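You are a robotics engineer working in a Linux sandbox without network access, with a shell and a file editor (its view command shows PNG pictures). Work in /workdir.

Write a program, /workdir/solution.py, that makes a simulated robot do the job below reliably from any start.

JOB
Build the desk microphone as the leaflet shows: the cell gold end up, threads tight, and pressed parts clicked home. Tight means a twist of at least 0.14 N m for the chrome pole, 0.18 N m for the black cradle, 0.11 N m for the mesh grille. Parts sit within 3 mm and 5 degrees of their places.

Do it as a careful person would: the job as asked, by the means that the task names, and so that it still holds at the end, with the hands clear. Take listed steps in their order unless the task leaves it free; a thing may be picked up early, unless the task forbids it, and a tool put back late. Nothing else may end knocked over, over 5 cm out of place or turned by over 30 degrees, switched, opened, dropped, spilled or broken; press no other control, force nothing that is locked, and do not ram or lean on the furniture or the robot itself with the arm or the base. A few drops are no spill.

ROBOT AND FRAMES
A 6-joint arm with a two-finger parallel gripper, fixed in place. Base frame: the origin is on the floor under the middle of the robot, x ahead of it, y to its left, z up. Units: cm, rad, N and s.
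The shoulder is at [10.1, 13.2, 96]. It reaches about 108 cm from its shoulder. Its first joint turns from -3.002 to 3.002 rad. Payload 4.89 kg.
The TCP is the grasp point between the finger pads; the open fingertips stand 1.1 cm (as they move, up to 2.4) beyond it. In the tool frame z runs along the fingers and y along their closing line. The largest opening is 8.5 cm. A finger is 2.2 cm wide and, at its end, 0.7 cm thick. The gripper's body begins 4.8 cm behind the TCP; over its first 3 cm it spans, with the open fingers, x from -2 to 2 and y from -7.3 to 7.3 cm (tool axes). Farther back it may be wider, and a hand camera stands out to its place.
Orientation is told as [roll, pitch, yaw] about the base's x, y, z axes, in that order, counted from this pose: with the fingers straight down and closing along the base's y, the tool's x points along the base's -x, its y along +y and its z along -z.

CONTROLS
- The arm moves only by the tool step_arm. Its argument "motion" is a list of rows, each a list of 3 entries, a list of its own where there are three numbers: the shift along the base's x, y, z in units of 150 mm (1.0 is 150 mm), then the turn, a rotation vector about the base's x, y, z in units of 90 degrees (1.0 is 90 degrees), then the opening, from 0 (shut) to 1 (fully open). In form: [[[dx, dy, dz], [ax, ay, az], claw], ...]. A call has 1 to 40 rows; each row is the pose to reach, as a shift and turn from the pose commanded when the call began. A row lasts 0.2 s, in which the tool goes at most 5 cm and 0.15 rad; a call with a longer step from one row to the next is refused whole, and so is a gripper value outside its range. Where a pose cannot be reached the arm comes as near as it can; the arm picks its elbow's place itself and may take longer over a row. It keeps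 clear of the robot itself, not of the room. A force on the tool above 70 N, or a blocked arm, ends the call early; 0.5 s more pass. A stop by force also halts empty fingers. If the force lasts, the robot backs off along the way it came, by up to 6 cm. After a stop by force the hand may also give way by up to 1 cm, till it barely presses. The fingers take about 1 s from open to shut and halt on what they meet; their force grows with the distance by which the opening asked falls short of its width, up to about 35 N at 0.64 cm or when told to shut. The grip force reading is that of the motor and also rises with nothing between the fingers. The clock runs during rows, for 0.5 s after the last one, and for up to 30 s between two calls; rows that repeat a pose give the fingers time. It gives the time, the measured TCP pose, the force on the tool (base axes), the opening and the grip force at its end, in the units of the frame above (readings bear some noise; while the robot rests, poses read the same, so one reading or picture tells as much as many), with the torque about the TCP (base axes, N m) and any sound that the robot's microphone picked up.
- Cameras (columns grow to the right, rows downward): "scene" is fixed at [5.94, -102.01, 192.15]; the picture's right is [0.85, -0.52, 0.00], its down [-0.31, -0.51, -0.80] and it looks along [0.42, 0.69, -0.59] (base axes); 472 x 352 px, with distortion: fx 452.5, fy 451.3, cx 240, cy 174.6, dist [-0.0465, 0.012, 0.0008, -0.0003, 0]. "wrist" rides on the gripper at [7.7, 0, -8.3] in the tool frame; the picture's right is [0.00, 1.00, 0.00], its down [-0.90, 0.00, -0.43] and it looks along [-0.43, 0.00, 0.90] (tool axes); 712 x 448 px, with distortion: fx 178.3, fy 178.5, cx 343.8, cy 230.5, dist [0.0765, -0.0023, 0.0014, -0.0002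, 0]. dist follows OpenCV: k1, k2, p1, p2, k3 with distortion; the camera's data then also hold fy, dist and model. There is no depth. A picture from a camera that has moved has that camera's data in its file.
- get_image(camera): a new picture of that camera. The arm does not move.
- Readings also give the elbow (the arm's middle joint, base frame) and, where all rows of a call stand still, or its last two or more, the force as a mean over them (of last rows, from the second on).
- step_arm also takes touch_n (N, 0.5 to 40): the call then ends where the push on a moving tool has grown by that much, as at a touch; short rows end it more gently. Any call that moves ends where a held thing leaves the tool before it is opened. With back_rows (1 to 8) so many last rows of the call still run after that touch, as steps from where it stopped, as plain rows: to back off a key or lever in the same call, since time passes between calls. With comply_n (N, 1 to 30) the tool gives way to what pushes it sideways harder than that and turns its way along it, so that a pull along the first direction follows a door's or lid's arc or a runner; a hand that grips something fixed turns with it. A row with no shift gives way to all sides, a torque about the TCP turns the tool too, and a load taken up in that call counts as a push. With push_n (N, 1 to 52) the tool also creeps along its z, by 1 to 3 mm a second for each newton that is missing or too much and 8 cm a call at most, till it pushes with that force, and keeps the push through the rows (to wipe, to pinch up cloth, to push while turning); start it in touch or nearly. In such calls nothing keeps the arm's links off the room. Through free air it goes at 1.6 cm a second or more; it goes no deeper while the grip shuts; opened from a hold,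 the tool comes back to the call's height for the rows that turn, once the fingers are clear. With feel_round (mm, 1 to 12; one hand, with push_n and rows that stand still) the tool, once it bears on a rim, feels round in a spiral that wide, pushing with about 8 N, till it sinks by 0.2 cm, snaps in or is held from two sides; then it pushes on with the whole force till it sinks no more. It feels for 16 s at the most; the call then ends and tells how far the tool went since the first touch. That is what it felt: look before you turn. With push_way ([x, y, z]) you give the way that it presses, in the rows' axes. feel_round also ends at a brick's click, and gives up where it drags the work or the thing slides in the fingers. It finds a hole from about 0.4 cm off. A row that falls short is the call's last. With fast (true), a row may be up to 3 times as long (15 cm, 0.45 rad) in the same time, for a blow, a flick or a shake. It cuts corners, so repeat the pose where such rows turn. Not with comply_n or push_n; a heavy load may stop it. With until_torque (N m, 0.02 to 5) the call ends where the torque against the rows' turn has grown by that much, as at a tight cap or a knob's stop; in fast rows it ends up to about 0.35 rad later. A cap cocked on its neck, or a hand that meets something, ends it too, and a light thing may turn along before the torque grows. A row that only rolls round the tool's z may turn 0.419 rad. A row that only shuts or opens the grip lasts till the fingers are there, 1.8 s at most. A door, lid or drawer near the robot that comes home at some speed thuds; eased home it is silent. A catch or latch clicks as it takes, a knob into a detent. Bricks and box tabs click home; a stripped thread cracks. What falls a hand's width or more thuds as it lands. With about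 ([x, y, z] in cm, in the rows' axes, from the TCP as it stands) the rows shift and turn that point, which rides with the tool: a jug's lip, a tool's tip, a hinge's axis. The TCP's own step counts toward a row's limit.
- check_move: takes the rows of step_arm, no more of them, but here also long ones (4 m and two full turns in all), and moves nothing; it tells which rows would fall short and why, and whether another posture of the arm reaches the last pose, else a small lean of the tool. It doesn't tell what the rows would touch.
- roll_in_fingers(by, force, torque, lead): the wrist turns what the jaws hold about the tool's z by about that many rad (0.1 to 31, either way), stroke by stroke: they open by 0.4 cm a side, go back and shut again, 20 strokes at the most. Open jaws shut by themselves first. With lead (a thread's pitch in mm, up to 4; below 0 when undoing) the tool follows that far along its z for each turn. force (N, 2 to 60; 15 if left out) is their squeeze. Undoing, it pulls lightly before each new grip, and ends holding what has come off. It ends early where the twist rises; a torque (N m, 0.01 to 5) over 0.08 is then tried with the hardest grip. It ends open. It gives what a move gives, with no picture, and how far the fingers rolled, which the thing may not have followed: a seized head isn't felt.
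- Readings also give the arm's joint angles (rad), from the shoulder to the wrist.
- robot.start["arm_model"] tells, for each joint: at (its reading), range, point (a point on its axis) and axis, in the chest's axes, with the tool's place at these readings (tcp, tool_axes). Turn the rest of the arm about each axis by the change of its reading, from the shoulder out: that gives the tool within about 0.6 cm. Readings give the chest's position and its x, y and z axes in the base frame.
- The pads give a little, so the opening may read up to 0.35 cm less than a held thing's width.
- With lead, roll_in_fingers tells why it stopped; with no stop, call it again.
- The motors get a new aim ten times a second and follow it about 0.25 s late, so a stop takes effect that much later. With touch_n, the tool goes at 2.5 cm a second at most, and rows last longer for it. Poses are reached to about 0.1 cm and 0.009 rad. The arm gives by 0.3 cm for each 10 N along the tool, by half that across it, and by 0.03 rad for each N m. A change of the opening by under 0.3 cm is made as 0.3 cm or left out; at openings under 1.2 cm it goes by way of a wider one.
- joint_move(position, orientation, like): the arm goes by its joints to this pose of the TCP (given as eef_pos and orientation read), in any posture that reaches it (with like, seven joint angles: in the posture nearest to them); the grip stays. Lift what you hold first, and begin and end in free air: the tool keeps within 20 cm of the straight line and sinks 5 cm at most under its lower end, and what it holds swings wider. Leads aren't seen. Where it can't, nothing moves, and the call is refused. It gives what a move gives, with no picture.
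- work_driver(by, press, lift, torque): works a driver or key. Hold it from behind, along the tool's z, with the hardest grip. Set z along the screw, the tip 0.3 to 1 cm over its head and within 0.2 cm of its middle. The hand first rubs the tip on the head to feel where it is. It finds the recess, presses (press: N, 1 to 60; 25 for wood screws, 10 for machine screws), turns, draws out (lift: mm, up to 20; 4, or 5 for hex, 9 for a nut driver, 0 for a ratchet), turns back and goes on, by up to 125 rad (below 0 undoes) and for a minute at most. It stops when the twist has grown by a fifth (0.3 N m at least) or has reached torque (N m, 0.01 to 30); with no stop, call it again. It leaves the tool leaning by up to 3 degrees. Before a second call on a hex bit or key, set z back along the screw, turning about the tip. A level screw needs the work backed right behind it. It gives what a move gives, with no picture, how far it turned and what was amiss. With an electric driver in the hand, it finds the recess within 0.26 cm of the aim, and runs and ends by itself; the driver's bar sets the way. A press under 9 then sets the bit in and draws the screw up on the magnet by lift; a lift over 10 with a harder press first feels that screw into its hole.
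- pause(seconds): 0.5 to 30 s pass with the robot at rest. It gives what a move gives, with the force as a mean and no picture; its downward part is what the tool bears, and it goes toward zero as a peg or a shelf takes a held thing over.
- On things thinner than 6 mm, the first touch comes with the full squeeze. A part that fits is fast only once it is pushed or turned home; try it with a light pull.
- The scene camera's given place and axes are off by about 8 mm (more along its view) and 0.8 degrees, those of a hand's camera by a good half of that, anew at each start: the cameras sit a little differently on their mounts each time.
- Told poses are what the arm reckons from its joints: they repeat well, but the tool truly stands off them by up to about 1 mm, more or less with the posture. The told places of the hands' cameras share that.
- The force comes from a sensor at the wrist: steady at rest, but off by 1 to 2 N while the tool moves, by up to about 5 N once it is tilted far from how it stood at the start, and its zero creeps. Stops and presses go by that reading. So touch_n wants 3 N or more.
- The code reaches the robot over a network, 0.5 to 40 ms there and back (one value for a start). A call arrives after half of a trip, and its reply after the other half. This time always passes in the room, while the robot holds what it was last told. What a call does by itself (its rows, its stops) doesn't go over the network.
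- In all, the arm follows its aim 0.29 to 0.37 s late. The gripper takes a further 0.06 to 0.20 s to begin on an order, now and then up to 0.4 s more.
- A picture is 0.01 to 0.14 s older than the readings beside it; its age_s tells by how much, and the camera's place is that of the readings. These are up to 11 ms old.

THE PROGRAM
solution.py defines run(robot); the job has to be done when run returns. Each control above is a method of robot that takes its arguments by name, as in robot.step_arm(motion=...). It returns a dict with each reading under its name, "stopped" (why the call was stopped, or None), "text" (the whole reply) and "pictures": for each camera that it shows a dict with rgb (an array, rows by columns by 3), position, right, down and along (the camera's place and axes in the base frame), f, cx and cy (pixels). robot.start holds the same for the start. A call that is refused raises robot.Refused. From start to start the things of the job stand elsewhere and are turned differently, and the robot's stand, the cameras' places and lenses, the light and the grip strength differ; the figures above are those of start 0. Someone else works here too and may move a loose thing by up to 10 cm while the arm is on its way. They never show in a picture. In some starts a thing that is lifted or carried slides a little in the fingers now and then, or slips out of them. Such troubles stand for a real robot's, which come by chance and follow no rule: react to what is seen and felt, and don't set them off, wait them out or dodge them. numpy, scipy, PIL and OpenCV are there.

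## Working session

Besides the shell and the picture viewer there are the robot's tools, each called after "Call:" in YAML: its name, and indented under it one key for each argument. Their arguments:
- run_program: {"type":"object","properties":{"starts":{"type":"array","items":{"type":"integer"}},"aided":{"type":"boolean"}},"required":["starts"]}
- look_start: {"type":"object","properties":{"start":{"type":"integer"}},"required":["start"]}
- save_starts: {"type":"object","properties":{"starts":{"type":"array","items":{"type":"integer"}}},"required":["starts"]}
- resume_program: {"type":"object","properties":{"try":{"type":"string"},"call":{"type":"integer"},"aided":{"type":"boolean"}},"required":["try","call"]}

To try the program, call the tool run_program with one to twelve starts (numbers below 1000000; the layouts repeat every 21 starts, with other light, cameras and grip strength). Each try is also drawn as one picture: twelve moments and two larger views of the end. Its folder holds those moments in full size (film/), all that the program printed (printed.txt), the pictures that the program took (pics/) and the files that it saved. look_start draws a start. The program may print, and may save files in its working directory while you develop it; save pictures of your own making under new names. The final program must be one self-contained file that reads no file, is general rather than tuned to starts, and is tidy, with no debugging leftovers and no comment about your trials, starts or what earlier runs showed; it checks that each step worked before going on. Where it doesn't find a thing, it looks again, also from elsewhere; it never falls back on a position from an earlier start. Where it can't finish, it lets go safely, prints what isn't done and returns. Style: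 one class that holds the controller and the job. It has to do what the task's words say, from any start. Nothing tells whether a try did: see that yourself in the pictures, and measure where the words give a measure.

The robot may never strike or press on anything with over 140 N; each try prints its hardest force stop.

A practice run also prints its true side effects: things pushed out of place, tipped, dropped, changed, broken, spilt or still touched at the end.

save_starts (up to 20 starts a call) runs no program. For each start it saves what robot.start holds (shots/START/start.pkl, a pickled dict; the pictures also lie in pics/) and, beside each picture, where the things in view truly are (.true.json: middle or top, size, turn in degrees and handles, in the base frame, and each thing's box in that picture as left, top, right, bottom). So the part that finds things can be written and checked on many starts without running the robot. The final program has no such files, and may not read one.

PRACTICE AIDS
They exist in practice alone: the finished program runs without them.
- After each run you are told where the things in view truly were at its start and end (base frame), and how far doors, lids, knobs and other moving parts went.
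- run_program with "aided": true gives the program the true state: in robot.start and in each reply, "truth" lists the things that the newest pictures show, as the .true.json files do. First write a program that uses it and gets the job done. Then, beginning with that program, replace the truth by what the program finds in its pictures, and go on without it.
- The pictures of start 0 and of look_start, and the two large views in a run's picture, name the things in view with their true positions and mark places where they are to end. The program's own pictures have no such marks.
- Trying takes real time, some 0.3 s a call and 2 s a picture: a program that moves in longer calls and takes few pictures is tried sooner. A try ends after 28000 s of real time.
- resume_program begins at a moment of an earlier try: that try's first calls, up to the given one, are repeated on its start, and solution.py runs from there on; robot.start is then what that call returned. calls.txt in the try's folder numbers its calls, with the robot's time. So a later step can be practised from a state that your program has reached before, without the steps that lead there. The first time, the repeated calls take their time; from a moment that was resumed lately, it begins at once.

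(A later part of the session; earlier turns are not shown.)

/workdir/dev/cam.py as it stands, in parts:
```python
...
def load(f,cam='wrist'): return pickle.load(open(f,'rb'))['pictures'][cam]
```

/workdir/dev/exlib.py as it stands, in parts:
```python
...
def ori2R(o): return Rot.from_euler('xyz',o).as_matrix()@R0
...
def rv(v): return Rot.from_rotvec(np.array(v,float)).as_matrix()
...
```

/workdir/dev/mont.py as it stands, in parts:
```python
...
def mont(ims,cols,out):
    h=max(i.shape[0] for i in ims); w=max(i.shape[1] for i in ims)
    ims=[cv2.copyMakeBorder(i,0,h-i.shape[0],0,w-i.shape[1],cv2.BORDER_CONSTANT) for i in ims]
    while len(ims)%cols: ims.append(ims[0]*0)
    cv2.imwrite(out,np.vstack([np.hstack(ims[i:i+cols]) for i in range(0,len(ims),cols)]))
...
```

View /workdir/pics/a.png

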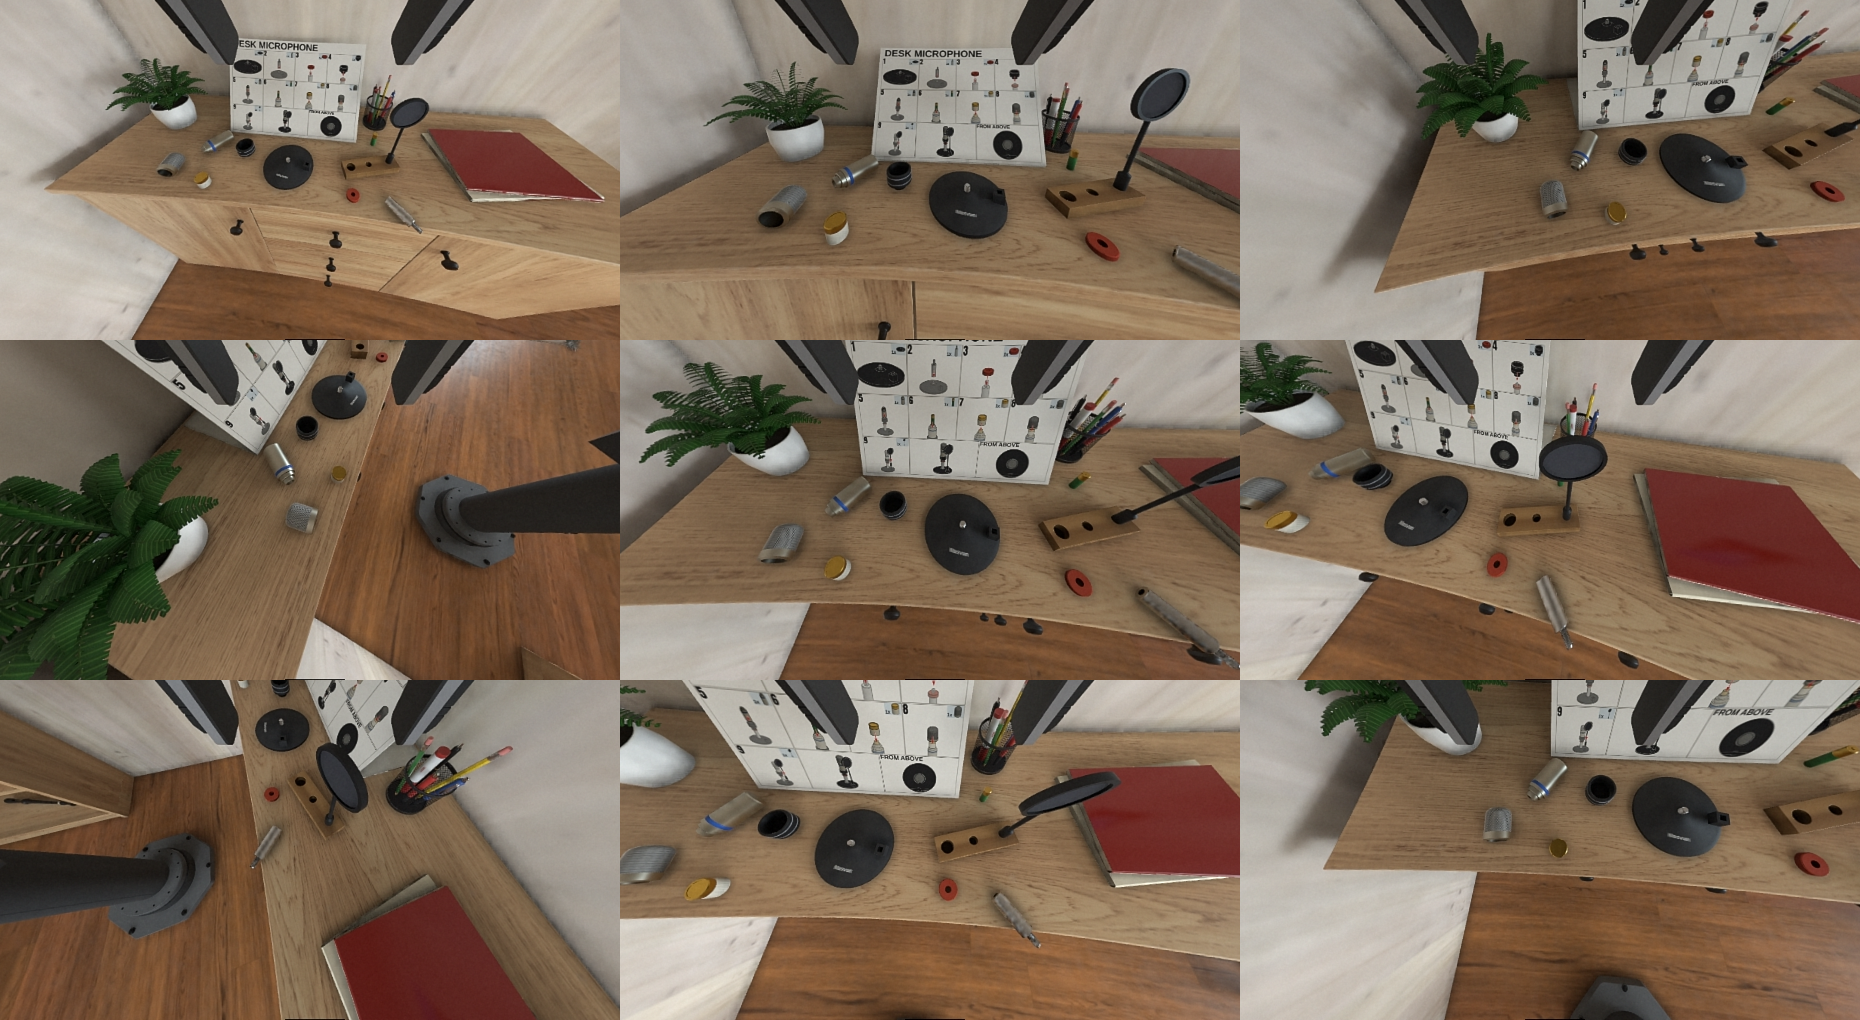

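Call:
run_program:
  starts: [0,1,2,3,4,5,6,7,8,9]
  aided: true

```text
start 0: the program ran to its end; ended at 20 s after 18 calls; force stops 0; side effects: none; picture: runs/008_start0/film.png
truly, at the start (base frame, cm): round stand base middle [78.6, 12.9, 81.7], turned -103.0 degrees; red damping ring middle [70.6, -0.2, 80.4], turned 167.0 degrees; green cell middle [84.7, -0.9, 82.5], turned -77.0 degrees; chrome pole middle [89.2, -16.2, 81.1], turned 122.0 degrees; black cradle middle [81.7, 26.4, 82.1], turned 34.0 degrees; microphone barrel middle [85.1, 41.7, 81.9], turned -100.0 degrees; gold topped capsule middle [73.6, 25.5, 81.5], turned 141.0 degrees; mesh grille middle [74.4, 49.1, 82.1], turned 155.0 degrees; pop shield middle [76.3, -9.8, 92.1], turned 1.0 degrees; oak parts block middle [76.3, -4.6, 81.1], turned -89.0 degrees; pencil middle [97.3, -8.4, 88.9], turned -29.0 degrees
truly, at the end (base frame, cm): round stand base middle [78.6, 12.9, 81.7], turned -103.0 degrees; red damping ring middle [70.6, -0.2, 80.4], turned 167.0 degrees; green cell middle [84.7, -0.9, 82.5], turned -77.0 degrees; chrome pole middle [89.2, -16.2, 81.1], turned 122.0 degrees; black cradle middle [81.7, 26.4, 82.1], turned 34.0 degrees; microphone barrel middle [85.1, 41.7, 81.9], turned -100.0 degrees; gold topped capsule middle [73.6, 25.5, 81.5], turned 141.0 degrees; mesh grille middle [74.4, 49.1, 82.1], turned 155.0 degrees; pop shield middle [76.3, -9.8, 92.1], turned 1.0 degrees; leaflet middle [99.9, 19.3, 93.3], turned -89.0 degrees; fern middle [93.0, 58.0, 91.9], turned -90.0 degrees

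start 1: the program ran to its end; ended at 22 s after 18 calls; force stops 0; side effects: none; picture: runs/008_start1/film.png
truly, at the start (base frame, cm): round stand base middle [82.6, 10.0, 81.7], turned 174.0 degrees; red damping ring middle [80.4, -2.0, 80.4], turned 127.0 degrees; green cell middle [78.6, -23.9, 82.5], turned 30.0 degrees; chrome pole middle [91.9, -15.5, 81.1], turned -163.0 degrees; black cradle middle [88.0, 22.2, 82.1], turned -11.0 degrees; microphone barrel middle [85.9, 32.0, 81.9], turned -139.0 degrees; gold topped capsule middle [79.0, 21.7, 81.5], turned -94.0 degrees; mesh grille middle [79.2, 40.2, 82.1], turned -128.0 degrees; pop shield middle [82.8, -18.7, 92.1], turned 0.0 degrees
truly, at the end (base frame, cm): round stand base middle [82.6, 10.0, 81.7], turned 174.0 degrees; red damping ring middle [80.4, -2.0, 80.4], turned 127.0 degrees; green cell middle [78.6, -23.9, 82.5], turned 30.0 degrees; chrome pole middle [91.9, -15.5, 81.1], turned -163.0 degrees; black cradle middle [88.0, 22.2, 82.1], turned -11.0 degrees; microphone barrel middle [85.9, 32.0, 81.9], turned -139.0 degrees; gold topped capsule middle [79.0, 21.7, 81.5], turned -94.0 degrees; mesh grille middle [79.2, 40.2, 82.1], turned -128.0 degrees; pop shield middle [82.8, -18.7, 92.1], turned 0.0 degrees; leaflet middle [104.2, 13.0, 93.3], turned -90.0 degrees; fern middle [98.0, 53.0, 91.9], turned -90.0 degrees

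start 2: the program ran to its end; ended at 20 s after 18 calls; force stops 0; side effects: none; picture: runs/008_start2/film.png
truly, at the start (base frame, cm): round stand base middle [79.8, 6.3, 81.7], turned -87.0 degrees; red damping ring middle [91.4, -16.1, 80.4], turned 16.0 degrees; green cell middle [70.0, -18.6, 82.5], turned -65.0 degrees; chrome pole middle [91.0, -27.1, 81.1], turned -110.0 degrees; black cradle middle [84.1, 28.9, 82.1], turned 128.0 degrees; microphone barrel middle [74.7, 32.4, 81.9], turned 179.0 degrees; gold topped capsule middle [73.2, 24.1, 81.5], turned -44.0 degrees; mesh grille middle [84.0, 18.8, 82.1], turned -109.0 degrees; pop shield middle [76.6, -22.6, 92.1], turned 0.0 degrees
truly, at the end (base frame, cm): round stand base middle [79.8, 6.3, 81.7], turned -87.0 degrees; red damping ring middle [91.4, -16.1, 80.4], turned 16.0 degrees; green cell middle [70.0, -18.6, 82.5], turned -65.0 degrees; chrome pole middle [91.0, -27.1, 81.1], turned -110.0 degrees; black cradle middle [84.1, 28.9, 82.1], turned 128.0 degrees; microphone barrel middle [74.7, 32.4, 81.9], turned 179.0 degrees; gold topped capsule middle [73.2, 24.1, 81.5], turned -44.0 degrees; mesh grille middle [84.0, 18.8, 82.1], turned -109.0 degrees; pop shield middle [76.6, -22.6, 92.1], turned 0.0 degrees; fern middle [93.0, 48.0, 91.9], turned -90.0 degrees; leaflet middle [99.6, 10.7, 93.3], turned -88.0 degrees

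start 3: the program ran to its end; ended at 22 s after 18 calls; force stops 0; side effects: none; picture: runs/008_start3/film.png
truly, at the start (base frame, cm): round stand base middle [78.6, 15.8, 81.7], turned -97.0 degrees; red damping ring middle [88.4, -8.4, 80.4], turned 175.0 degrees; green cell middle [71.6, 2.9, 82.5], turned -18.0 degrees; chrome pole middle [82.6, 2.0, 81.1], turned 119.0 degrees; black cradle middle [74.5, 29.2, 82.1], turned 121.0 degrees; microphone barrel middle [79.4, 39.2, 81.9], turned 174.0 degrees; gold topped capsule middle [71.5, 37.0, 81.5], turned -89.0 degrees; mesh grille middle [82.0, 29.1, 82.1], turned 114.0 degrees; pop shield middle [78.5, -17.4, 92.1], turned 1.0 degrees
truly, at the end (base frame, cm): round stand base middle [78.6, 15.8, 81.7], turned -97.0 degrees; red damping ring middle [88.4, -8.4, 80.4], turned 175.0 degrees; green cell middle [71.6, 2.9, 82.5], turned -18.0 degrees; chrome pole middle [82.6, 2.0, 81.1], turned 119.0 degrees; black cradle middle [74.5, 29.2, 82.1], turned 121.0 degrees; microphone barrel middle [79.4, 39.2, 81.9], turned 174.0 degrees; gold topped capsule middle [71.5, 37.0, 81.5], turned -89.0 degrees; mesh grille middle [82.0, 29.1, 82.1], turned 114.0 degrees; pop shield middle [78.5, -17.4, 92.1], turned 1.0 degrees; fern middle [93.0, 58.0, 91.9], turned -90.0 degrees; leaflet middle [99.2, 18.0, 93.3], turned -90.0 degrees

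start 4: the program ran to its end; ended at 21 s after 18 calls; force stops 0; side effects: none; picture: runs/008_start4/film.png
truly, at the start (base frame, cm): round stand base middle [84.7, 16.6, 81.7], turned -87.0 degrees; red damping ring middle [76.6, 2.8, 80.4], turned -116.0 degrees; green cell middle [82.9, 0.1, 82.5], turned 140.0 degrees; chrome pole middle [90.9, 3.2, 81.1], turned 102.0 degrees; black cradle middle [88.6, 33.4, 82.1], turned -5.0 degrees; microphone barrel middle [79.8, 28.8, 84.3], turned -71.0 degrees; gold topped capsule middle [82.6, 35.0, 81.5], turned 90.0 degrees; mesh grille middle [80.3, 43.2, 82.1], turned 114.0 degrees; pop shield middle [78.8, -16.2, 92.1], turned -1.0 degrees
truly, at the end (base frame, cm): round stand base middle [84.7, 16.6, 81.7], turned -87.0 degrees; red damping ring middle [76.6, 2.8, 80.4], turned -116.0 degrees; green cell middle [82.9, 0.1, 82.5], turned 140.0 degrees; chrome pole middle [90.9, 3.2, 81.1], turned 102.0 degrees; black cradle middle [88.6, 33.4, 82.1], turned -5.0 degrees; microphone barrel middle [79.8, 28.8, 84.3], turned -71.0 degrees; gold topped capsule middle [82.6, 35.0, 81.5], turned 90.0 degrees; mesh grille middle [80.3, 43.2, 82.1], turned 114.0 degrees; pop shield middle [78.8, -16.2, 92.1], turned -1.0 degrees; leaflet middle [104.2, 18.0, 93.3], turned -90.0 degrees; fern middle [98.0, 58.0, 91.9], turned -90.0 degrees

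start 5: the program ran to its end; ended at 20 s after 18 calls; force stops 0; side effects: none; picture: runs/008_start5/film.png
truly, at the start (base frame, cm): round stand base middle [83.0, 17.3, 81.7], turned 11.0 degrees; red damping ring middle [88.3, 4.0, 80.4], turned -19.0 degrees; green cell middle [77.2, 5.1, 82.5], turned 178.0 degrees; chrome pole middle [74.6, -4.9, 81.1], turned 100.0 degrees; black cradle middle [78.9, 33.1, 82.1], turned -79.0 degrees; microphone barrel middle [86.2, 41.6, 81.9], turned 12.0 degrees; gold topped capsule middle [76.3, 40.7, 81.5], turned 143.0 degrees; mesh grille middle [88.2, 32.0, 82.1], turned 47.0 degrees; pop shield middle [81.6, -9.0, 92.1], turned 1.0 degrees
truly, at the end (base frame, cm): round stand base middle [83.0, 17.3, 81.7], turned 11.0 degrees; red damping ring middle [88.3, 4.0, 80.4], turned -19.0 degrees; green cell middle [77.2, 5.1, 82.5], turned 178.0 degrees; chrome pole middle [74.6, -4.9, 81.1], turned 100.0 degrees; black cradle middle [78.9, 33.1, 82.1], turned -79.0 degrees; microphone barrel middle [86.2, 41.6, 81.9], turned 12.0 degrees; gold topped capsule middle [76.3, 40.7, 81.5], turned 143.0 degrees; mesh grille middle [88.2, 32.0, 82.1], turned 47.0 degrees; pop shield middle [81.6, -9.0, 92.1], turned 1.0 degrees; leaflet middle [104.2, 23.0, 93.3], turned -90.0 degrees; fern middle [98.0, 63.0, 91.9], turned -90.0 degrees

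start 6: the program ran to its end; ended at 20 s after 18 calls; force stops 0; side effects: none; picture: runs/008_start6/film.png
truly, at the start (base frame, cm): round stand base middle [79.7, 20.7, 81.7], turned -95.0 degrees; red damping ring middle [88.0, -3.9, 80.4], turned -90.0 degrees; green cell middle [84.4, -12.4, 82.5], turned -136.0 degrees; chrome pole middle [73.1, 9.4, 81.1], turned 11.0 degrees; black cradle middle [85.6, 44.1, 82.1], turned 2.0 degrees; microphone barrel middle [77.5, 50.7, 81.9], turned 93.0 degrees; gold topped capsule middle [78.7, 42.6, 81.5], turned -80.0 degrees; mesh grille middle [82.3, 34.7, 82.1], turned 173.0 degrees; pop shield middle [78.7, -9.7, 92.1], turned 4.0 degrees
truly, at the end (base frame, cm): round stand base middle [79.7, 20.7, 81.7], turned -95.0 degrees; red damping ring middle [88.0, -3.9, 80.4], turned -90.0 degrees; green cell middle [84.4, -12.4, 82.5], turned -136.0 degrees; chrome pole middle [73.1, 9.4, 81.1], turned 11.0 degrees; black cradle middle [85.6, 44.1, 82.1], turned 2.0 degrees; microphone barrel middle [77.5, 50.7, 81.9], turned 93.0 degrees; gold topped capsule middle [78.7, 42.6, 81.5], turned -80.0 degrees; mesh grille middle [82.3, 34.7, 82.1], turned 173.0 degrees; pop shield middle [78.7, -9.7, 92.1], turned 4.0 degrees; leaflet middle [99.9, 24.4, 93.3], turned -90.0 degrees; fern middle [93.0, 63.0, 91.9], turned -90.0 degrees

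start 7: the program ran to its end; ended at 22 s after 18 calls; force stops 0; side effects: none; picture: runs/008_start7/film.png
truly, at the start (base frame, cm): round stand base middle [88.0, 11.9, 81.7], turned -82.0 degrees; red damping ring middle [94.9, -24.3, 80.4], turned -153.0 degrees; green cell middle [91.3, -14.2, 82.5], turned 22.0 degrees; chrome pole middle [99.0, -11.3, 81.1], turned 28.0 degrees; black cradle middle [82.7, 25.0, 82.1], turned -175.0 degrees; microphone barrel middle [93.0, 37.1, 81.9], turned -167.0 degrees; gold topped capsule middle [83.8, 38.2, 81.5], turned 96.0 degrees; mesh grille middle [91.2, 28.6, 82.6], turned -86.0 degrees; pop shield middle [84.8, -15.6, 92.1], turned -7.0 degrees
truly, at the end (base frame, cm): round stand base middle [88.0, 11.9, 81.7], turned -82.0 degrees; red damping ring middle [94.9, -24.3, 80.4], turned -153.0 degrees; green cell middle [91.3, -14.2, 82.5], turned 22.0 degrees; chrome pole middle [99.0, -11.3, 81.1], turned 28.0 degrees; black cradle middle [82.7, 25.0, 82.1], turned -175.0 degrees; microphone barrel middle [93.0, 37.1, 81.9], turned -167.0 degrees; gold topped capsule middle [83.8, 38.2, 81.5], turned 96.0 degrees; mesh grille middle [91.2, 28.6, 82.6], turned -86.0 degrees; pop shield middle [84.8, -15.6, 92.1], turned -7.0 degrees; leaflet middle [110.3, 16.2, 93.3], turned -90.0 degrees; fern middle [103.0, 53.0, 91.9], turned -90.0 degrees

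start 8: the program ran to its end; ended at 22 s after 18 calls; force stops 0; side effects: none; picture: runs/008_start8/film.png
truly, at the start (base frame, cm): round stand base middle [79.6, 3.2, 81.7], turned -96.0 degrees; red damping ring middle [71.9, -12.5, 80.4], turned 172.0 degrees; green cell middle [87.2, -7.5, 82.5], turned 66.0 degrees; chrome pole middle [79.7, -10.5, 81.1], turned -162.0 degrees; black cradle middle [74.7, 23.3, 82.1], turned -37.0 degrees; microphone barrel middle [85.2, 29.2, 81.9], turned 106.0 degrees; gold topped capsule middle [85.4, 15.0, 81.5], turned -151.0 degrees; mesh grille middle [75.0, 35.5, 82.1], turned 148.0 degrees; pop shield middle [78.9, -28.1, 92.1], turned -5.0 degrees
truly, at the end (base frame, cm): round stand base middle [79.6, 3.2, 81.7], turned -96.0 degrees; red damping ring middle [71.9, -12.5, 80.4], turned 172.0 degrees; green cell middle [87.2, -7.5, 82.5], turned 66.0 degrees; chrome pole middle [79.7, -10.5, 81.1], turned -162.0 degrees; black cradle middle [74.7, 23.3, 82.1], turned -37.0 degrees; microphone barrel middle [85.2, 29.2, 81.9], turned 106.0 degrees; gold topped capsule middle [85.4, 15.0, 81.5], turned -151.0 degrees; mesh grille middle [75.0, 35.5, 82.1], turned 148.0 degrees; pop shield middle [78.9, -28.1, 92.1], turned -5.0 degrees; leaflet middle [99.9, 11.6, 93.3], turned -89.0 degrees; fern middle [93.0, 48.0, 91.9], turned -90.0 degrees

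start 9: the program ran to its end; ended at 21 s after 18 calls; force stops 0; side effects: none; picture: runs/008_start9/film.png
truly, at the start (base frame, cm): round stand base middle [84.4, 10.0, 81.7], turned -99.0 degrees; red damping ring middle [92.1, -11.8, 80.4], turned 162.0 degrees; green cell middle [79.5, -18.9, 82.5], turned -125.0 degrees; chrome pole middle [78.9, -10.0, 81.1], turned -86.0 degrees; black cradle middle [81.9, 48.6, 82.1], turned -177.0 degrees; microphone barrel middle [86.0, 40.9, 81.9], turned -167.0 degrees; gold topped capsule middle [85.9, 22.6, 81.5], turned 178.0 degrees; mesh grille middle [87.0, 32.4, 82.1], turned -147.0 degrees; pop shield middle [84.8, -13.1, 92.1], turned -4.0 degrees
truly, at the end (base frame, cm): round stand base middle [84.4, 10.0, 81.7], turned -99.0 degrees; red damping ring middle [92.1, -11.8, 80.4], turned 162.0 degrees; green cell middle [79.5, -18.9, 82.5], turned -125.0 degrees; chrome pole middle [78.9, -10.0, 81.1], turned -86.0 degrees; black cradle middle [81.9, 48.6, 82.1], turned -177.0 degrees; microphone barrel middle [86.0, 40.9, 81.9], turned -167.0 degrees; gold topped capsule middle [85.9, 22.6, 81.5], turned 178.0 degrees; mesh grille middle [87.0, 32.4, 82.1], turned -147.0 degrees; pop shield middle [84.8, -13.1, 92.1], turned -4.0 degrees; leaflet middle [104.2, 18.0, 93.3], turned -90.0 degrees; fern middle [98.0, 58.0, 91.9], turned -90.0 degrees
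```

Call:
run_program:
  starts: [10,11,12,13,14,15,16,18,19,20]
  aided: true

```text
start 10: the program ran to its end; ended at 22 s after 18 calls; force stops 0; side effects: none; picture: runs/009_start10/film.png
truly, at the start (base frame, cm): round stand base middle [81.7, 15.3, 81.7], turned 67.0 degrees; red damping ring middle [94.5, -7.4, 80.4], turned -178.0 degrees; green cell middle [102.1, -19.1, 82.5], turned -146.0 degrees; chrome pole middle [75.4, -8.3, 81.1], turned -136.0 degrees; black cradle middle [76.2, -0.9, 82.1], turned 70.0 degrees; microphone barrel middle [80.1, 40.9, 81.9], turned -103.0 degrees; gold topped capsule middle [86.4, 38.7, 81.5], turned 11.0 degrees; mesh grille middle [88.0, 29.3, 82.1], turned 65.0 degrees; pop shield middle [83.0, -17.3, 92.1], turned -2.0 degrees
truly, at the end (base frame, cm): round stand base middle [81.7, 15.3, 81.7], turned 67.0 degrees; red damping ring middle [94.5, -7.4, 80.4], turned -178.0 degrees; green cell middle [102.1, -19.1, 82.5], turned -146.0 degrees; chrome pole middle [75.4, -8.3, 81.1], turned -136.0 degrees; black cradle middle [76.2, -0.9, 82.1], turned 70.0 degrees; microphone barrel middle [80.1, 40.9, 81.9], turned -103.0 degrees; gold topped capsule middle [86.4, 38.7, 81.5], turned 11.0 degrees; mesh grille middle [88.0, 29.3, 82.1], turned 65.0 degrees; pop shield middle [83.0, -17.3, 92.1], turned -2.0 degrees; leaflet middle [104.2, 18.0, 93.3], turned -90.0 degrees; fern middle [98.0, 58.0, 91.9], turned -90.0 degrees

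start 11: the program ran to its end; ended at 20 s after 18 calls; force stops 0; side effects: none; picture: runs/009_start11/film.png
truly, at the start (base frame, cm): round stand base middle [78.2, 10.6, 81.7], turned 14.0 degrees; red damping ring middle [85.2, -10.0, 80.4], turned -109.0 degrees; green cell middle [78.9, -2.2, 82.5], turned -27.0 degrees; chrome pole middle [71.5, -9.9, 81.1], turned -50.0 degrees; black cradle middle [74.6, 24.2, 82.1], turned -74.0 degrees; microphone barrel middle [69.8, 41.4, 81.9], turned -31.0 degrees; gold topped capsule middle [73.3, 32.2, 81.5], turned -21.0 degrees; mesh grille middle [82.5, 32.7, 82.1], turned 97.0 degrees; pop shield middle [77.9, -17.7, 92.1], turned -1.0 degrees; oak parts block middle [78.0, -12.5, 81.1], turned -91.0 degrees
truly, at the end (base frame, cm): round stand base middle [78.2, 10.6, 81.7], turned 14.0 degrees; red damping ring middle [85.2, -10.0, 80.4], turned -109.0 degrees; green cell middle [78.9, -2.2, 82.5], turned -27.0 degrees; chrome pole middle [71.5, -9.9, 81.1], turned -50.0 degrees; black cradle middle [74.6, 24.2, 82.1], turned -74.0 degrees; microphone barrel middle [69.8, 41.4, 81.9], turned -31.0 degrees; gold topped capsule middle [73.3, 32.2, 81.5], turned -21.0 degrees; mesh grille middle [82.5, 32.7, 82.1], turned 97.0 degrees; pop shield middle [77.9, -17.7, 92.1], turned -1.0 degrees; leaflet middle [99.4, 14.6, 93.3], turned -89.0 degrees; fern middle [93.0, 53.0, 91.9], turned -90.0 degrees

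start 12: the program ran to its end; ended at 22 s after 18 calls; force stops 0; side effects: none; picture: runs/009_start12/film.png
truly, at the start (base frame, cm): round stand base middle [78.8, 9.8, 81.7], turned -77.0 degrees; red damping ring middle [72.7, 31.0, 80.4], turned -56.0 degrees; green cell middle [75.2, -7.4, 82.5], turned 120.0 degrees; chrome pole middle [85.3, -7.8, 81.1], turned 79.0 degrees; black cradle middle [73.2, 44.1, 82.1], turned -47.0 degrees; microphone barrel middle [81.2, 35.3, 81.9], turned -154.0 degrees; gold topped capsule middle [70.5, 22.4, 81.5], turned -177.0 degrees; mesh grille middle [80.4, 25.7, 82.1], turned 91.0 degrees; pop shield middle [74.0, -23.0, 92.1], turned 0.0 degrees
truly, at the end (base frame, cm): round stand base middle [78.8, 9.8, 81.7], turned -77.0 degrees; red damping ring middle [72.7, 31.0, 80.4], turned -56.0 degrees; green cell middle [75.2, -7.4, 82.5], turned 120.0 degrees; chrome pole middle [85.3, -7.8, 81.1], turned 79.0 degrees; black cradle middle [73.2, 44.1, 82.1], turned -47.0 degrees; microphone barrel middle [81.2, 35.3, 81.9], turned -154.0 degrees; gold topped capsule middle [70.5, 22.4, 81.5], turned -177.0 degrees; mesh grille middle [80.4, 25.7, 82.1], turned 91.0 degrees; pop shield middle [74.0, -23.0, 92.1], turned 0.0 degrees; leaflet middle [99.2, 13.0, 93.3], turned -90.0 degrees; fern middle [93.0, 53.0, 91.9], turned -90.0 degrees

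start 13: the program ran to its end; ended at 19 s after 18 calls; force stops 0; side effects: none; picture: runs/009_start13/film.png
truly, at the start (base frame, cm): round stand base middle [80.4, 16.4, 81.7], turned -91.0 degrees; red damping ring middle [88.3, -7.1, 80.4], turned 33.0 degrees; green cell middle [83.4, -2.9, 82.5], turned 77.0 degrees; chrome pole middle [82.5, 6.6, 81.1], turned 3.0 degrees; black cradle middle [72.6, 38.5, 82.1], turned -101.0 degrees; microphone barrel middle [82.7, 44.5, 81.9], turned -123.0 degrees; gold topped capsule middle [74.1, 48.2, 81.5], turned 19.0 degrees; mesh grille middle [80.0, 35.0, 82.6], turned -94.0 degrees; pop shield middle [73.9, -9.2, 92.1], turned -17.0 degrees; oak parts block middle [75.4, -4.2, 81.1], turned -107.0 degrees
truly, at the end (base frame, cm): round stand base middle [80.4, 16.4, 81.7], turned -91.0 degrees; red damping ring middle [88.3, -7.1, 80.4], turned 33.0 degrees; green cell middle [83.4, -2.9, 82.5], turned 77.0 degrees; chrome pole middle [82.5, 6.6, 81.1], turned 3.0 degrees; black cradle middle [72.6, 38.5, 82.1], turned -101.0 degrees; microphone barrel middle [82.7, 44.5, 81.9], turned -123.0 degrees; gold topped capsule middle [74.1, 48.2, 81.5], turned 19.0 degrees; mesh grille middle [80.0, 35.0, 82.6], turned -94.0 degrees; pop shield middle [73.9, -9.2, 92.1], turned -17.0 degrees; leaflet middle [99.3, 24.4, 93.3], turned -90.0 degrees; fern middle [93.0, 63.0, 91.9], turned -90.0 degrees

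start 14: the program ran to its end; ended at 21 s after 18 calls; force stops 0; side effects: none; picture: runs/009_start14/film.png
truly, at the start (base frame, cm): round stand base middle [83.0, 7.5, 81.7], turned -94.0 degrees; red damping ring middle [90.7, -6.8, 80.5], turned 75.0 degrees; green cell middle [81.9, -5.9, 82.5], turned 68.0 degrees; chrome pole middle [84.0, -5.8, 81.1], turned -24.0 degrees; black cradle middle [85.0, 32.8, 82.1], turned -153.0 degrees; microphone barrel middle [79.9, 41.8, 81.9], turned -28.0 degrees; gold topped capsule middle [82.3, 25.4, 81.5], turned -152.0 degrees; mesh grille middle [89.6, 22.1, 82.1], turned -91.0 degrees; pop shield middle [78.7, -22.7, 92.1], turned -7.0 degrees
truly, at the end (base frame, cm): round stand base middle [83.0, 7.5, 81.7], turned -94.0 degrees; red damping ring middle [90.7, -6.8, 80.5], turned 75.0 degrees; green cell middle [81.9, -5.9, 82.5], turned 68.0 degrees; chrome pole middle [84.0, -5.8, 81.1], turned -24.0 degrees; black cradle middle [85.0, 32.8, 82.1], turned -153.0 degrees; microphone barrel middle [79.9, 41.8, 81.9], turned -28.0 degrees; gold topped capsule middle [82.3, 25.4, 81.5], turned -152.0 degrees; mesh grille middle [89.6, 22.1, 82.1], turned -91.0 degrees; pop shield middle [78.7, -22.7, 92.1], turned -7.0 degrees; leaflet middle [105.0, 13.6, 93.3], turned -90.0 degrees; fern middle [98.0, 53.0, 91.9], turned -90.0 degrees

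start 15: the program ran to its end; ended at 20 s after 18 calls; force stops 0; side effects: none; picture: runs/009_start15/film.png
truly, at the start (base frame, cm): round stand base middle [80.9, 6.4, 81.7], turned -90.0 degrees; red damping ring middle [83.0, -8.3, 80.4], turned 162.0 degrees; green cell middle [92.3, -19.0, 82.5], turned -164.0 degrees; chrome pole middle [87.9, -19.8, 81.1], turned 82.0 degrees; black cradle middle [79.0, 25.9, 82.1], turned -102.0 degrees; microphone barrel middle [80.9, 35.3, 81.9], turned 72.0 degrees; gold topped capsule middle [74.1, 17.3, 81.5], turned -45.0 degrees; mesh grille middle [82.7, 18.3, 82.1], turned 25.0 degrees; pop shield middle [74.1, -16.8, 92.1], turned 6.0 degrees
truly, at the end (base frame, cm): round stand base middle [80.9, 6.4, 81.7], turned -90.0 degrees; red damping ring middle [83.0, -8.3, 80.4], turned 162.0 degrees; green cell middle [92.3, -19.0, 82.5], turned -164.0 degrees; chrome pole middle [87.9, -19.8, 81.1], turned 82.0 degrees; black cradle middle [79.0, 25.9, 82.1], turned -102.0 degrees; microphone barrel middle [80.9, 35.3, 81.9], turned 72.0 degrees; gold topped capsule middle [74.1, 17.3, 81.5], turned -45.0 degrees; mesh grille middle [82.7, 18.3, 82.1], turned 25.0 degrees; pop shield middle [74.1, -16.8, 92.1], turned 6.0 degrees; leaflet middle [99.7, 13.2, 93.3], turned -90.0 degrees; fern middle [93.0, 53.0, 91.9], turned -90.0 degrees

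start 16: the program ran to its end; ended at 20 s after 18 calls; force stops 0; side effects: none; picture: runs/009_start16/film.png
truly, at the start (base frame, cm): round stand base middle [89.0, 5.5, 81.7], turned -100.0 degrees; red damping ring middle [91.4, -26.0, 80.4], turned -103.0 degrees; green cell middle [80.4, -7.6, 82.5], turned 6.0 degrees; chrome pole middle [91.0, -13.7, 81.1], turned -74.0 degrees; black cradle middle [82.0, 19.6, 82.1], turned -103.0 degrees; microphone barrel middle [93.1, 24.9, 84.3], turned -65.0 degrees; gold topped capsule middle [87.0, 30.4, 81.5], turned -52.0 degrees; mesh grille middle [91.1, 18.5, 82.6], turned -95.0 degrees; pop shield middle [83.6, -26.1, 92.1], turned -4.0 degrees
truly, at the end (base frame, cm): round stand base middle [89.0, 5.5, 81.7], turned -100.0 degrees; red damping ring middle [91.4, -26.0, 80.4], turned -103.0 degrees; green cell middle [80.4, -7.6, 82.5], turned 6.0 degrees; chrome pole middle [91.0, -13.7, 81.1], turned -74.0 degrees; black cradle middle [82.0, 19.6, 82.1], turned -103.0 degrees; microphone barrel middle [93.1, 24.9, 84.3], turned -65.0 degrees; gold topped capsule middle [87.0, 30.4, 81.5], turned -52.0 degrees; mesh grille middle [91.1, 18.5, 82.6], turned -95.0 degrees; pop shield middle [83.6, -26.1, 92.1], turned -4.0 degrees; leaflet middle [109.2, 8.0, 93.3], turned -90.0 degrees; fern middle [103.0, 48.0, 91.9], turned -90.0 degrees

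start 18: the program ran to its end; ended at 21 s after 18 calls; force stops 0; side effects: none; picture: runs/009_start18/film.png
truly, at the start (base frame, cm): round stand base middle [89.0, 12.6, 81.7], turned -154.0 degrees; red damping ring middle [82.5, 0.0, 80.4], turned 7.0 degrees; green cell middle [94.6, -10.9, 82.5], turned -169.0 degrees; chrome pole middle [95.0, -2.4, 81.1], turned -106.0 degrees; black cradle middle [84.0, 26.4, 82.1], turned -179.0 degrees; microphone barrel middle [84.2, 43.0, 81.9], turned -114.0 degrees; gold topped capsule middle [83.2, 34.4, 81.5], turned 139.0 degrees; mesh grille middle [93.5, 27.8, 82.6], turned -87.0 degrees; pop shield middle [87.8, -13.7, 92.1], turned 0.0 degrees
truly, at the end (base frame, cm): round stand base middle [89.0, 12.6, 81.7], turned -154.0 degrees; red damping ring middle [82.5, 0.0, 80.4], turned 7.0 degrees; green cell middle [94.6, -10.9, 82.5], turned -169.0 degrees; chrome pole middle [95.0, -2.4, 81.1], turned -106.0 degrees; black cradle middle [84.0, 26.4, 82.1], turned -179.0 degrees; microphone barrel middle [84.2, 43.0, 81.9], turned -114.0 degrees; gold topped capsule middle [83.2, 34.4, 81.5], turned 139.0 degrees; mesh grille middle [93.5, 27.8, 82.6], turned -87.0 degrees; pop shield middle [87.8, -13.7, 92.1], turned 0.0 degrees; leaflet middle [109.9, 17.2, 93.3], turned -89.0 degrees; fern middle [103.0, 58.0, 91.9], turned -90.0 degrees

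start 19: the program ran to its end; ended at 20 s after 18 calls; force stops 0; side effects: none; picture: runs/009_start19/film.png
truly, at the start (base frame, cm): round stand base middle [89.6, 11.0, 81.7], turned -79.0 degrees; red damping ring middle [95.3, -7.2, 80.4], turned -36.0 degrees; green cell middle [94.6, -15.5, 82.5], turned -96.0 degrees; chrome pole middle [87.7, -2.8, 81.1], turned -35.0 degrees; black cradle middle [83.5, 25.8, 82.1], turned -111.0 degrees; microphone barrel middle [82.9, 42.2, 81.9], turned -123.0 degrees; gold topped capsule middle [88.9, 35.1, 81.5], turned 168.0 degrees; mesh grille middle [92.2, 28.8, 82.1], turned 15.0 degrees; pop shield middle [88.6, -19.1, 92.1], turned 9.0 degrees
truly, at the end (base frame, cm): round stand base middle [89.6, 11.0, 81.7], turned -79.0 degrees; red damping ring middle [95.3, -7.2, 80.4], turned -36.0 degrees; green cell middle [94.6, -15.5, 82.5], turned -96.0 degrees; chrome pole middle [87.7, -2.8, 81.1], turned -35.0 degrees; black cradle middle [83.5, 25.8, 82.1], turned -111.0 degrees; microphone barrel middle [82.9, 42.2, 81.9], turned -123.0 degrees; gold topped capsule middle [88.9, 35.1, 81.5], turned 168.0 degrees; mesh grille middle [92.2, 28.8, 82.1], turned 15.0 degrees; pop shield middle [88.6, -19.1, 92.1], turned 9.0 degrees; leaflet middle [109.2, 13.0, 93.3], turned -90.0 degrees; fern middle [103.0, 53.0, 91.9], turned -90.0 degrees

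start 20: the program ran to its end; ended at 22 s after 18 calls; force stops 0; side effects: none; picture: runs/009_start20/film.png
truly, at the start (base frame, cm): round stand base middle [80.2, 16.9, 81.7], turned -87.0 degrees; red damping ring middle [87.5, -10.2, 80.4], turned -136.0 degrees; green cell middle [74.3, -12.2, 82.5], turned -90.0 degrees; chrome pole middle [77.5, -20.1, 81.1], turned 176.0 degrees; black cradle middle [76.4, 28.5, 82.1], turned -85.0 degrees; microphone barrel middle [76.1, 37.9, 81.9], turned 80.0 degrees; gold topped capsule middle [72.0, 48.2, 81.5], turned 22.0 degrees; mesh grille middle [83.5, 30.0, 82.1], turned 35.0 degrees; pop shield middle [78.7, -5.9, 92.1], turned 1.0 degrees; oak parts block middle [78.6, -0.7, 81.1], turned -89.0 degrees
truly, at the end (base frame, cm): round stand base middle [80.2, 16.9, 81.7], turned -87.0 degrees; red damping ring middle [87.5, -10.2, 80.4], turned -136.0 degrees; green cell middle [74.3, -12.2, 82.5], turned -90.0 degrees; chrome pole middle [77.5, -20.1, 81.1], turned 176.0 degrees; black cradle middle [76.4, 28.5, 82.1], turned -85.0 degrees; microphone barrel middle [76.1, 37.9, 81.9], turned 80.0 degrees; gold topped capsule middle [72.0, 48.2, 81.5], turned 22.0 degrees; mesh grille middle [83.5, 30.0, 82.1], turned 35.0 degrees; pop shield middle [78.7, -5.9, 92.1], turned 1.0 degrees; fern middle [93.0, 58.0, 91.9], turned -90.0 degrees; leaflet middle [99.2, 18.0, 93.3], turned -90.0 degrees; oak parts block middle [78.6, -0.7, 81.1], turned -89.0 degrees
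```

```bash
cd /workdir; mkdir -p data; for s in $(seq 0 20); do cp runs/00[789]_start$s/log.pkl data/survey$s.pkl; done; python3 - <<'E'
import sys; sys.path.insert(0,'dev')
from exlib import *
np.set_printoptions(precision=4,suppress=True,linewidth=170)
for s in (0,1):
    log=pickle.load(open(f'data/survey{s}.pkl','rb'))
    a=None
    p=np.array(log[0][2]['eef_pos']); R=ori2R(log[0][2]['orientation'])
    for n,kw,o in log:
        if n=='step_arm':
            r=kw['motion'][-1]; p=p+15*np.array(r[0]); R=rv(np.array(r[1])*np.pi/2)@R
        if 'eef_pos' in o: last=o
        if 'wrist' in o['pictures']:
            c=o['pictures']['wrist']; Rm=ori2R(last['orientation']); pm=np.array(last['eef_pos'])
            C=np.stack([c['right'],c['down'],c['along']],1)
            print(Rm.T@(c['position']-pm), (Rm.T@C)[:,2],(Rm.T@C)[:,0],'| vs cmd',R.T@(c['position']-p),(R.T@C)[:,2], c['age_s'])
E
```

```text
[ 7.64 -0.01 -8.21] [-0.4317  0.0013  0.902 ] [ 0.0008  1.     -0.0011] | vs cmd [ 7.64 -0.01 -8.21] [-0.4317  0.0013  0.902 ] 0.039
[ 7.6917 -0.0205 -8.2044] [-0.4316  0.0026  0.9021] [ 0.0008  1.     -0.0024] | vs cmd [ 7.7427 -0.0292 -8.1713] [-0.4352  0.0016  0.9003] 0.039
[ 7.7579 -0.0085 -8.2078] [-0.4322  0.0001  0.9018] [-0.0009  1.     -0.0005] | vs cmd [ 7.7071  0.01   -8.2071] [-0.4337 -0.0025  0.9011] 0.047
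[ 7.7187  0.0256 -8.1484] [-0.4319  0.0014  0.9018] [ 0.0006  1.     -0.0012] | vs cmd [ 7.7764  0.0996 -8.1791] [-0.4303 -0.0021  0.9026] 0.021
[ 7.6797  0.0379 -8.1653] [-0.4304  0.0017  0.9026] [ 0.0002  1.     -0.0017] | vs cmd [ 7.704   0.0373 -8.13  ] [-0.4322  0.0034  0.9017] 0.052
[ 7.6743 -0.016  -8.1768] [-0.4316  0.0011  0.9021] [-0.      1.     -0.0012] | vs cmd [ 7.7097 -0.06   -8.2026] [-0.4318  0.0062  0.902 ] 0.036
[ 7.7026 -0.0273 -8.2052] [-0.4312  0.0019  0.9023] [ 0.0015  1.0001 -0.0013] | vs cmd [ 7.6941  0.0197 -8.2088] [-0.4313  0.001   0.9022] 0.044
[ 7.7012 -0.0583 -8.18  ] [-0.4304  0.0011  0.9026] [ 0.0019  1.     -0.0003] | vs cmd [ 7.6573 -0.0589 -8.18  ] [-0.4304  0.0016  0.9026] 0.028
[ 7.6482 -0.0094 -8.2324] [-0.4312  0.0007  0.9023] [ 0.0008  1.     -0.0004] | vs cmd [ 7.64  0.01 -8.28] [-0.4303 -0.0011  0.9027] 0.036
[ 7.6168  0.01   -8.1754] [-0.4314  0.0012  0.9022] [ 0.0014  1.     -0.0006] | vs cmd [ 7.5597 -0.04   -8.2022] [-0.4298  0.0012  0.903 ] 0.048
[ 7.61   -0.0176 -7.92  ] [-0.4297  0.0009  0.903 ] [-0.0006  1.     -0.0012] | vs cmd [ 7.61   -0.0176 -7.92  ] [-0.4297  0.0009  0.903 ] 0.097
[ 7.6349  0.0183 -7.9644] [-0.4297  0.0007  0.903 ] [-0.0007  1.     -0.001 ] | vs cmd [ 7.6244 -0.0723 -7.9698] [-0.4315  0.0046  0.9021] 0.099
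[ 7.6735  0.0162 -7.939 ] [-0.4307 -0.0008  0.9025] [-0.0024  1.     -0.0003] | vs cmd [ 7.6646  0.04   -8.0232] [-0.4321 -0.0007  0.9018] 0.116
[ 7.6079 -0.0186 -7.9202] [-0.431   0.0002  0.9024] [-0.0003  1.     -0.0005] | vs cmd [ 7.6404 -0.0267 -7.8942] [-0.4321  0.0016  0.9019] 0.118
[ 7.5683 -0.0587 -7.9152] [-0.4293 -0.0005  0.9032] [-0.0001  0.9999  0.0005] | vs cmd [ 7.6186 -0.0771 -7.93  ] [-0.4312 -0.001   0.9023] 0.104
[ 7.6161 -0.0336 -7.9845] [-0.4301  0.0009  0.9029] [-0.0015  1.     -0.0016] | vs cmd [ 7.6745 -0.02   -7.9861] [-0.4311 -0.0008  0.9023] 0.124
[ 7.604  -0.0144 -7.9096] [-0.4296  0.0003  0.903 ] [-0.0008  1.     -0.0008] | vs cmd [ 7.6162  0.0232 -7.9084] [-0.4298  0.0049  0.9029] 0.115
[ 7.5829  0.0271 -7.9148] [-0.4318  0.0001  0.9019] [-0.0017  0.9999 -0.0009] | vs cmd [ 7.5838  0.0316 -7.94  ] [-0.43    0.002   0.9028] 0.126
[ 7.5599 -0.0351 -7.93  ] [-0.4294  0.0011  0.9032] [-0.0003  1.     -0.0013] | vs cmd [ 7.55 -0.01 -7.94] [-0.4294  0.0002  0.9032] 0.112
[ 7.574  -0.0079 -7.905 ] [-0.4302  0.0002  0.9027] [-0.0006  1.     -0.0005] | vs cmd [ 7.5801  0.0142 -7.8993] [-0.4295  0.0013  0.903 ] 0.126
```

```bash
cd /workdir; cat > dev/vis.py <<'E'
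import numpy as np, cv2, pickle
from scipy.spatial.transform import Rotation
TABLE=80.0
def turn(v): return Rotation.from_rotvec(np.asarray(v,float)).as_matrix()
def make_view(pic):
    rgb=pic['rgb'].astype(np.float32)
    return dict(pic=pic,log=np.log(rgb+4.0),told=(np.asarray(pic['position'],float),np.stack([pic['right'],pic['down'],pic['along']],1).astype(float)),
                at=np.asarray(pic['position'],float),axes=np.stack([pic['right'],pic['down'],pic['along']],1).astype(float))
def remount(v,fix):
    c,C=v['told']; v['at']=c+C@fix[:3]; v['axes']=C@turn(fix[3:6])
def project(v,P):
    q=(np.asarray(P,float)-v['at'])@v['axes']; pic=v['pic']
    z=np.maximum(q[...,2],1e-3); x=np.clip(q[...,0]/z,-3,3); y=np.clip(q[...,1]/z,-3,3)
    k1,k2,p1,p2,k3=pic['dist']; r2=x*x+y*y; s=1+r2*(k1+r2*(k2+r2*k3))
    u=x*s+2*p1*x*y+p2*(r2+2*x*x); w=y*s+p1*(r2+2*y*y)+2*p2*x*y
    return np.stack([pic['f']*u+pic['cx'],pic['fy']*w+pic['cy']],-1)
def rays(v,px):
    pic=v['pic']; K=np.array([[pic['f'],0,pic['cx']],[0,pic['fy'],pic['cy']],[0,0,1]])
    n=cv2.undistortPointsIter(np.asarray(px,float).reshape(-1,1,2),K,np.asarray(pic['dist'],float),None,None,(3,40,1e-8)).reshape(-1,2)
    d=np.c_[n,np.ones(len(n))]@v['axes'].T
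    return d/np.linalg.norm(d,axis=1,keepdims=True)
def sample(im,px,border=cv2.BORDER_REPLICATE):
    q=np.asarray(px,np.float32); sh=q.shape[:-1]; q=q.reshape(-1,2); n=len(q)
    pad=(-n)%1024; q=np.r_[q,np.zeros((pad,2),np.float32)].reshape(-1,1024,2)
    o=cv2.remap(im,q,None,cv2.INTER_LINEAR,borderMode=border)
    return o.reshape((-1,)+im.shape[2:])[:n].reshape(sh+im.shape[2:])
def load_survey(s):
    log=pickle.load(open(f'/workdir/data/survey{s}.pkl','rb')); V=[]; T={}
    for n,kw,o in log:
        for t in o.get('truth',[]): T[t['name']]=t
        if n=='get_image': V.append(make_view(o['pictures']['wrist']))
    return V,T
def table_frame(T):
    f=T['fern']; Z=turn([0,0,np.radians(f['yaw']+90)]); o=np.array(f['centre'])+Z@[6.2,-40,0]; o[2]=TABLE
    return o,Z
def grid(o,Z,x0,x1,y0,y1,res,z=0):
    xs=np.arange(x1,x0,-res); ys=np.arange(y1,y0,-res)
    return o+xs[:,None,None]*Z[:,0]+ys[None,:,None]*Z[:,1]+[0,0,z]
E
python3 - <<'E'
import sys; sys.path.insert(0,'dev')
from vis import *; from mont import mont
ims=[]
for s in range(21):
    V,T=load_survey(s); o,Z=table_frame(T)
    G=grid(o,Z,-40,18,-62,58,0.2)
    st=[]
    for k in (2,4,5,7,8):
        q=project(V[k],G); im=sample(V[k]['pic']['rgb'][:,:,::-1].copy(),q); ok=(q[...,1]<255)&(q[...,1]>0)&(q[...,0]>0)&(q[...,0]<711)
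        d=np.linalg.norm(G-V[k]['at'],axis=2)+1000*~ok; st.append((im,d))
    k=np.argmin([d for _,d in st],0); im=np.take_along_axis(np.array([i for i,_ in st]),k[None,...,None],0)[0]
    cv2.putText(im,str(s),(5,25),0,0.9,(0,255,255),2); ims.append(im)
mont(ims,3,'pics/a.png')
E
```

```text
(no output)
```

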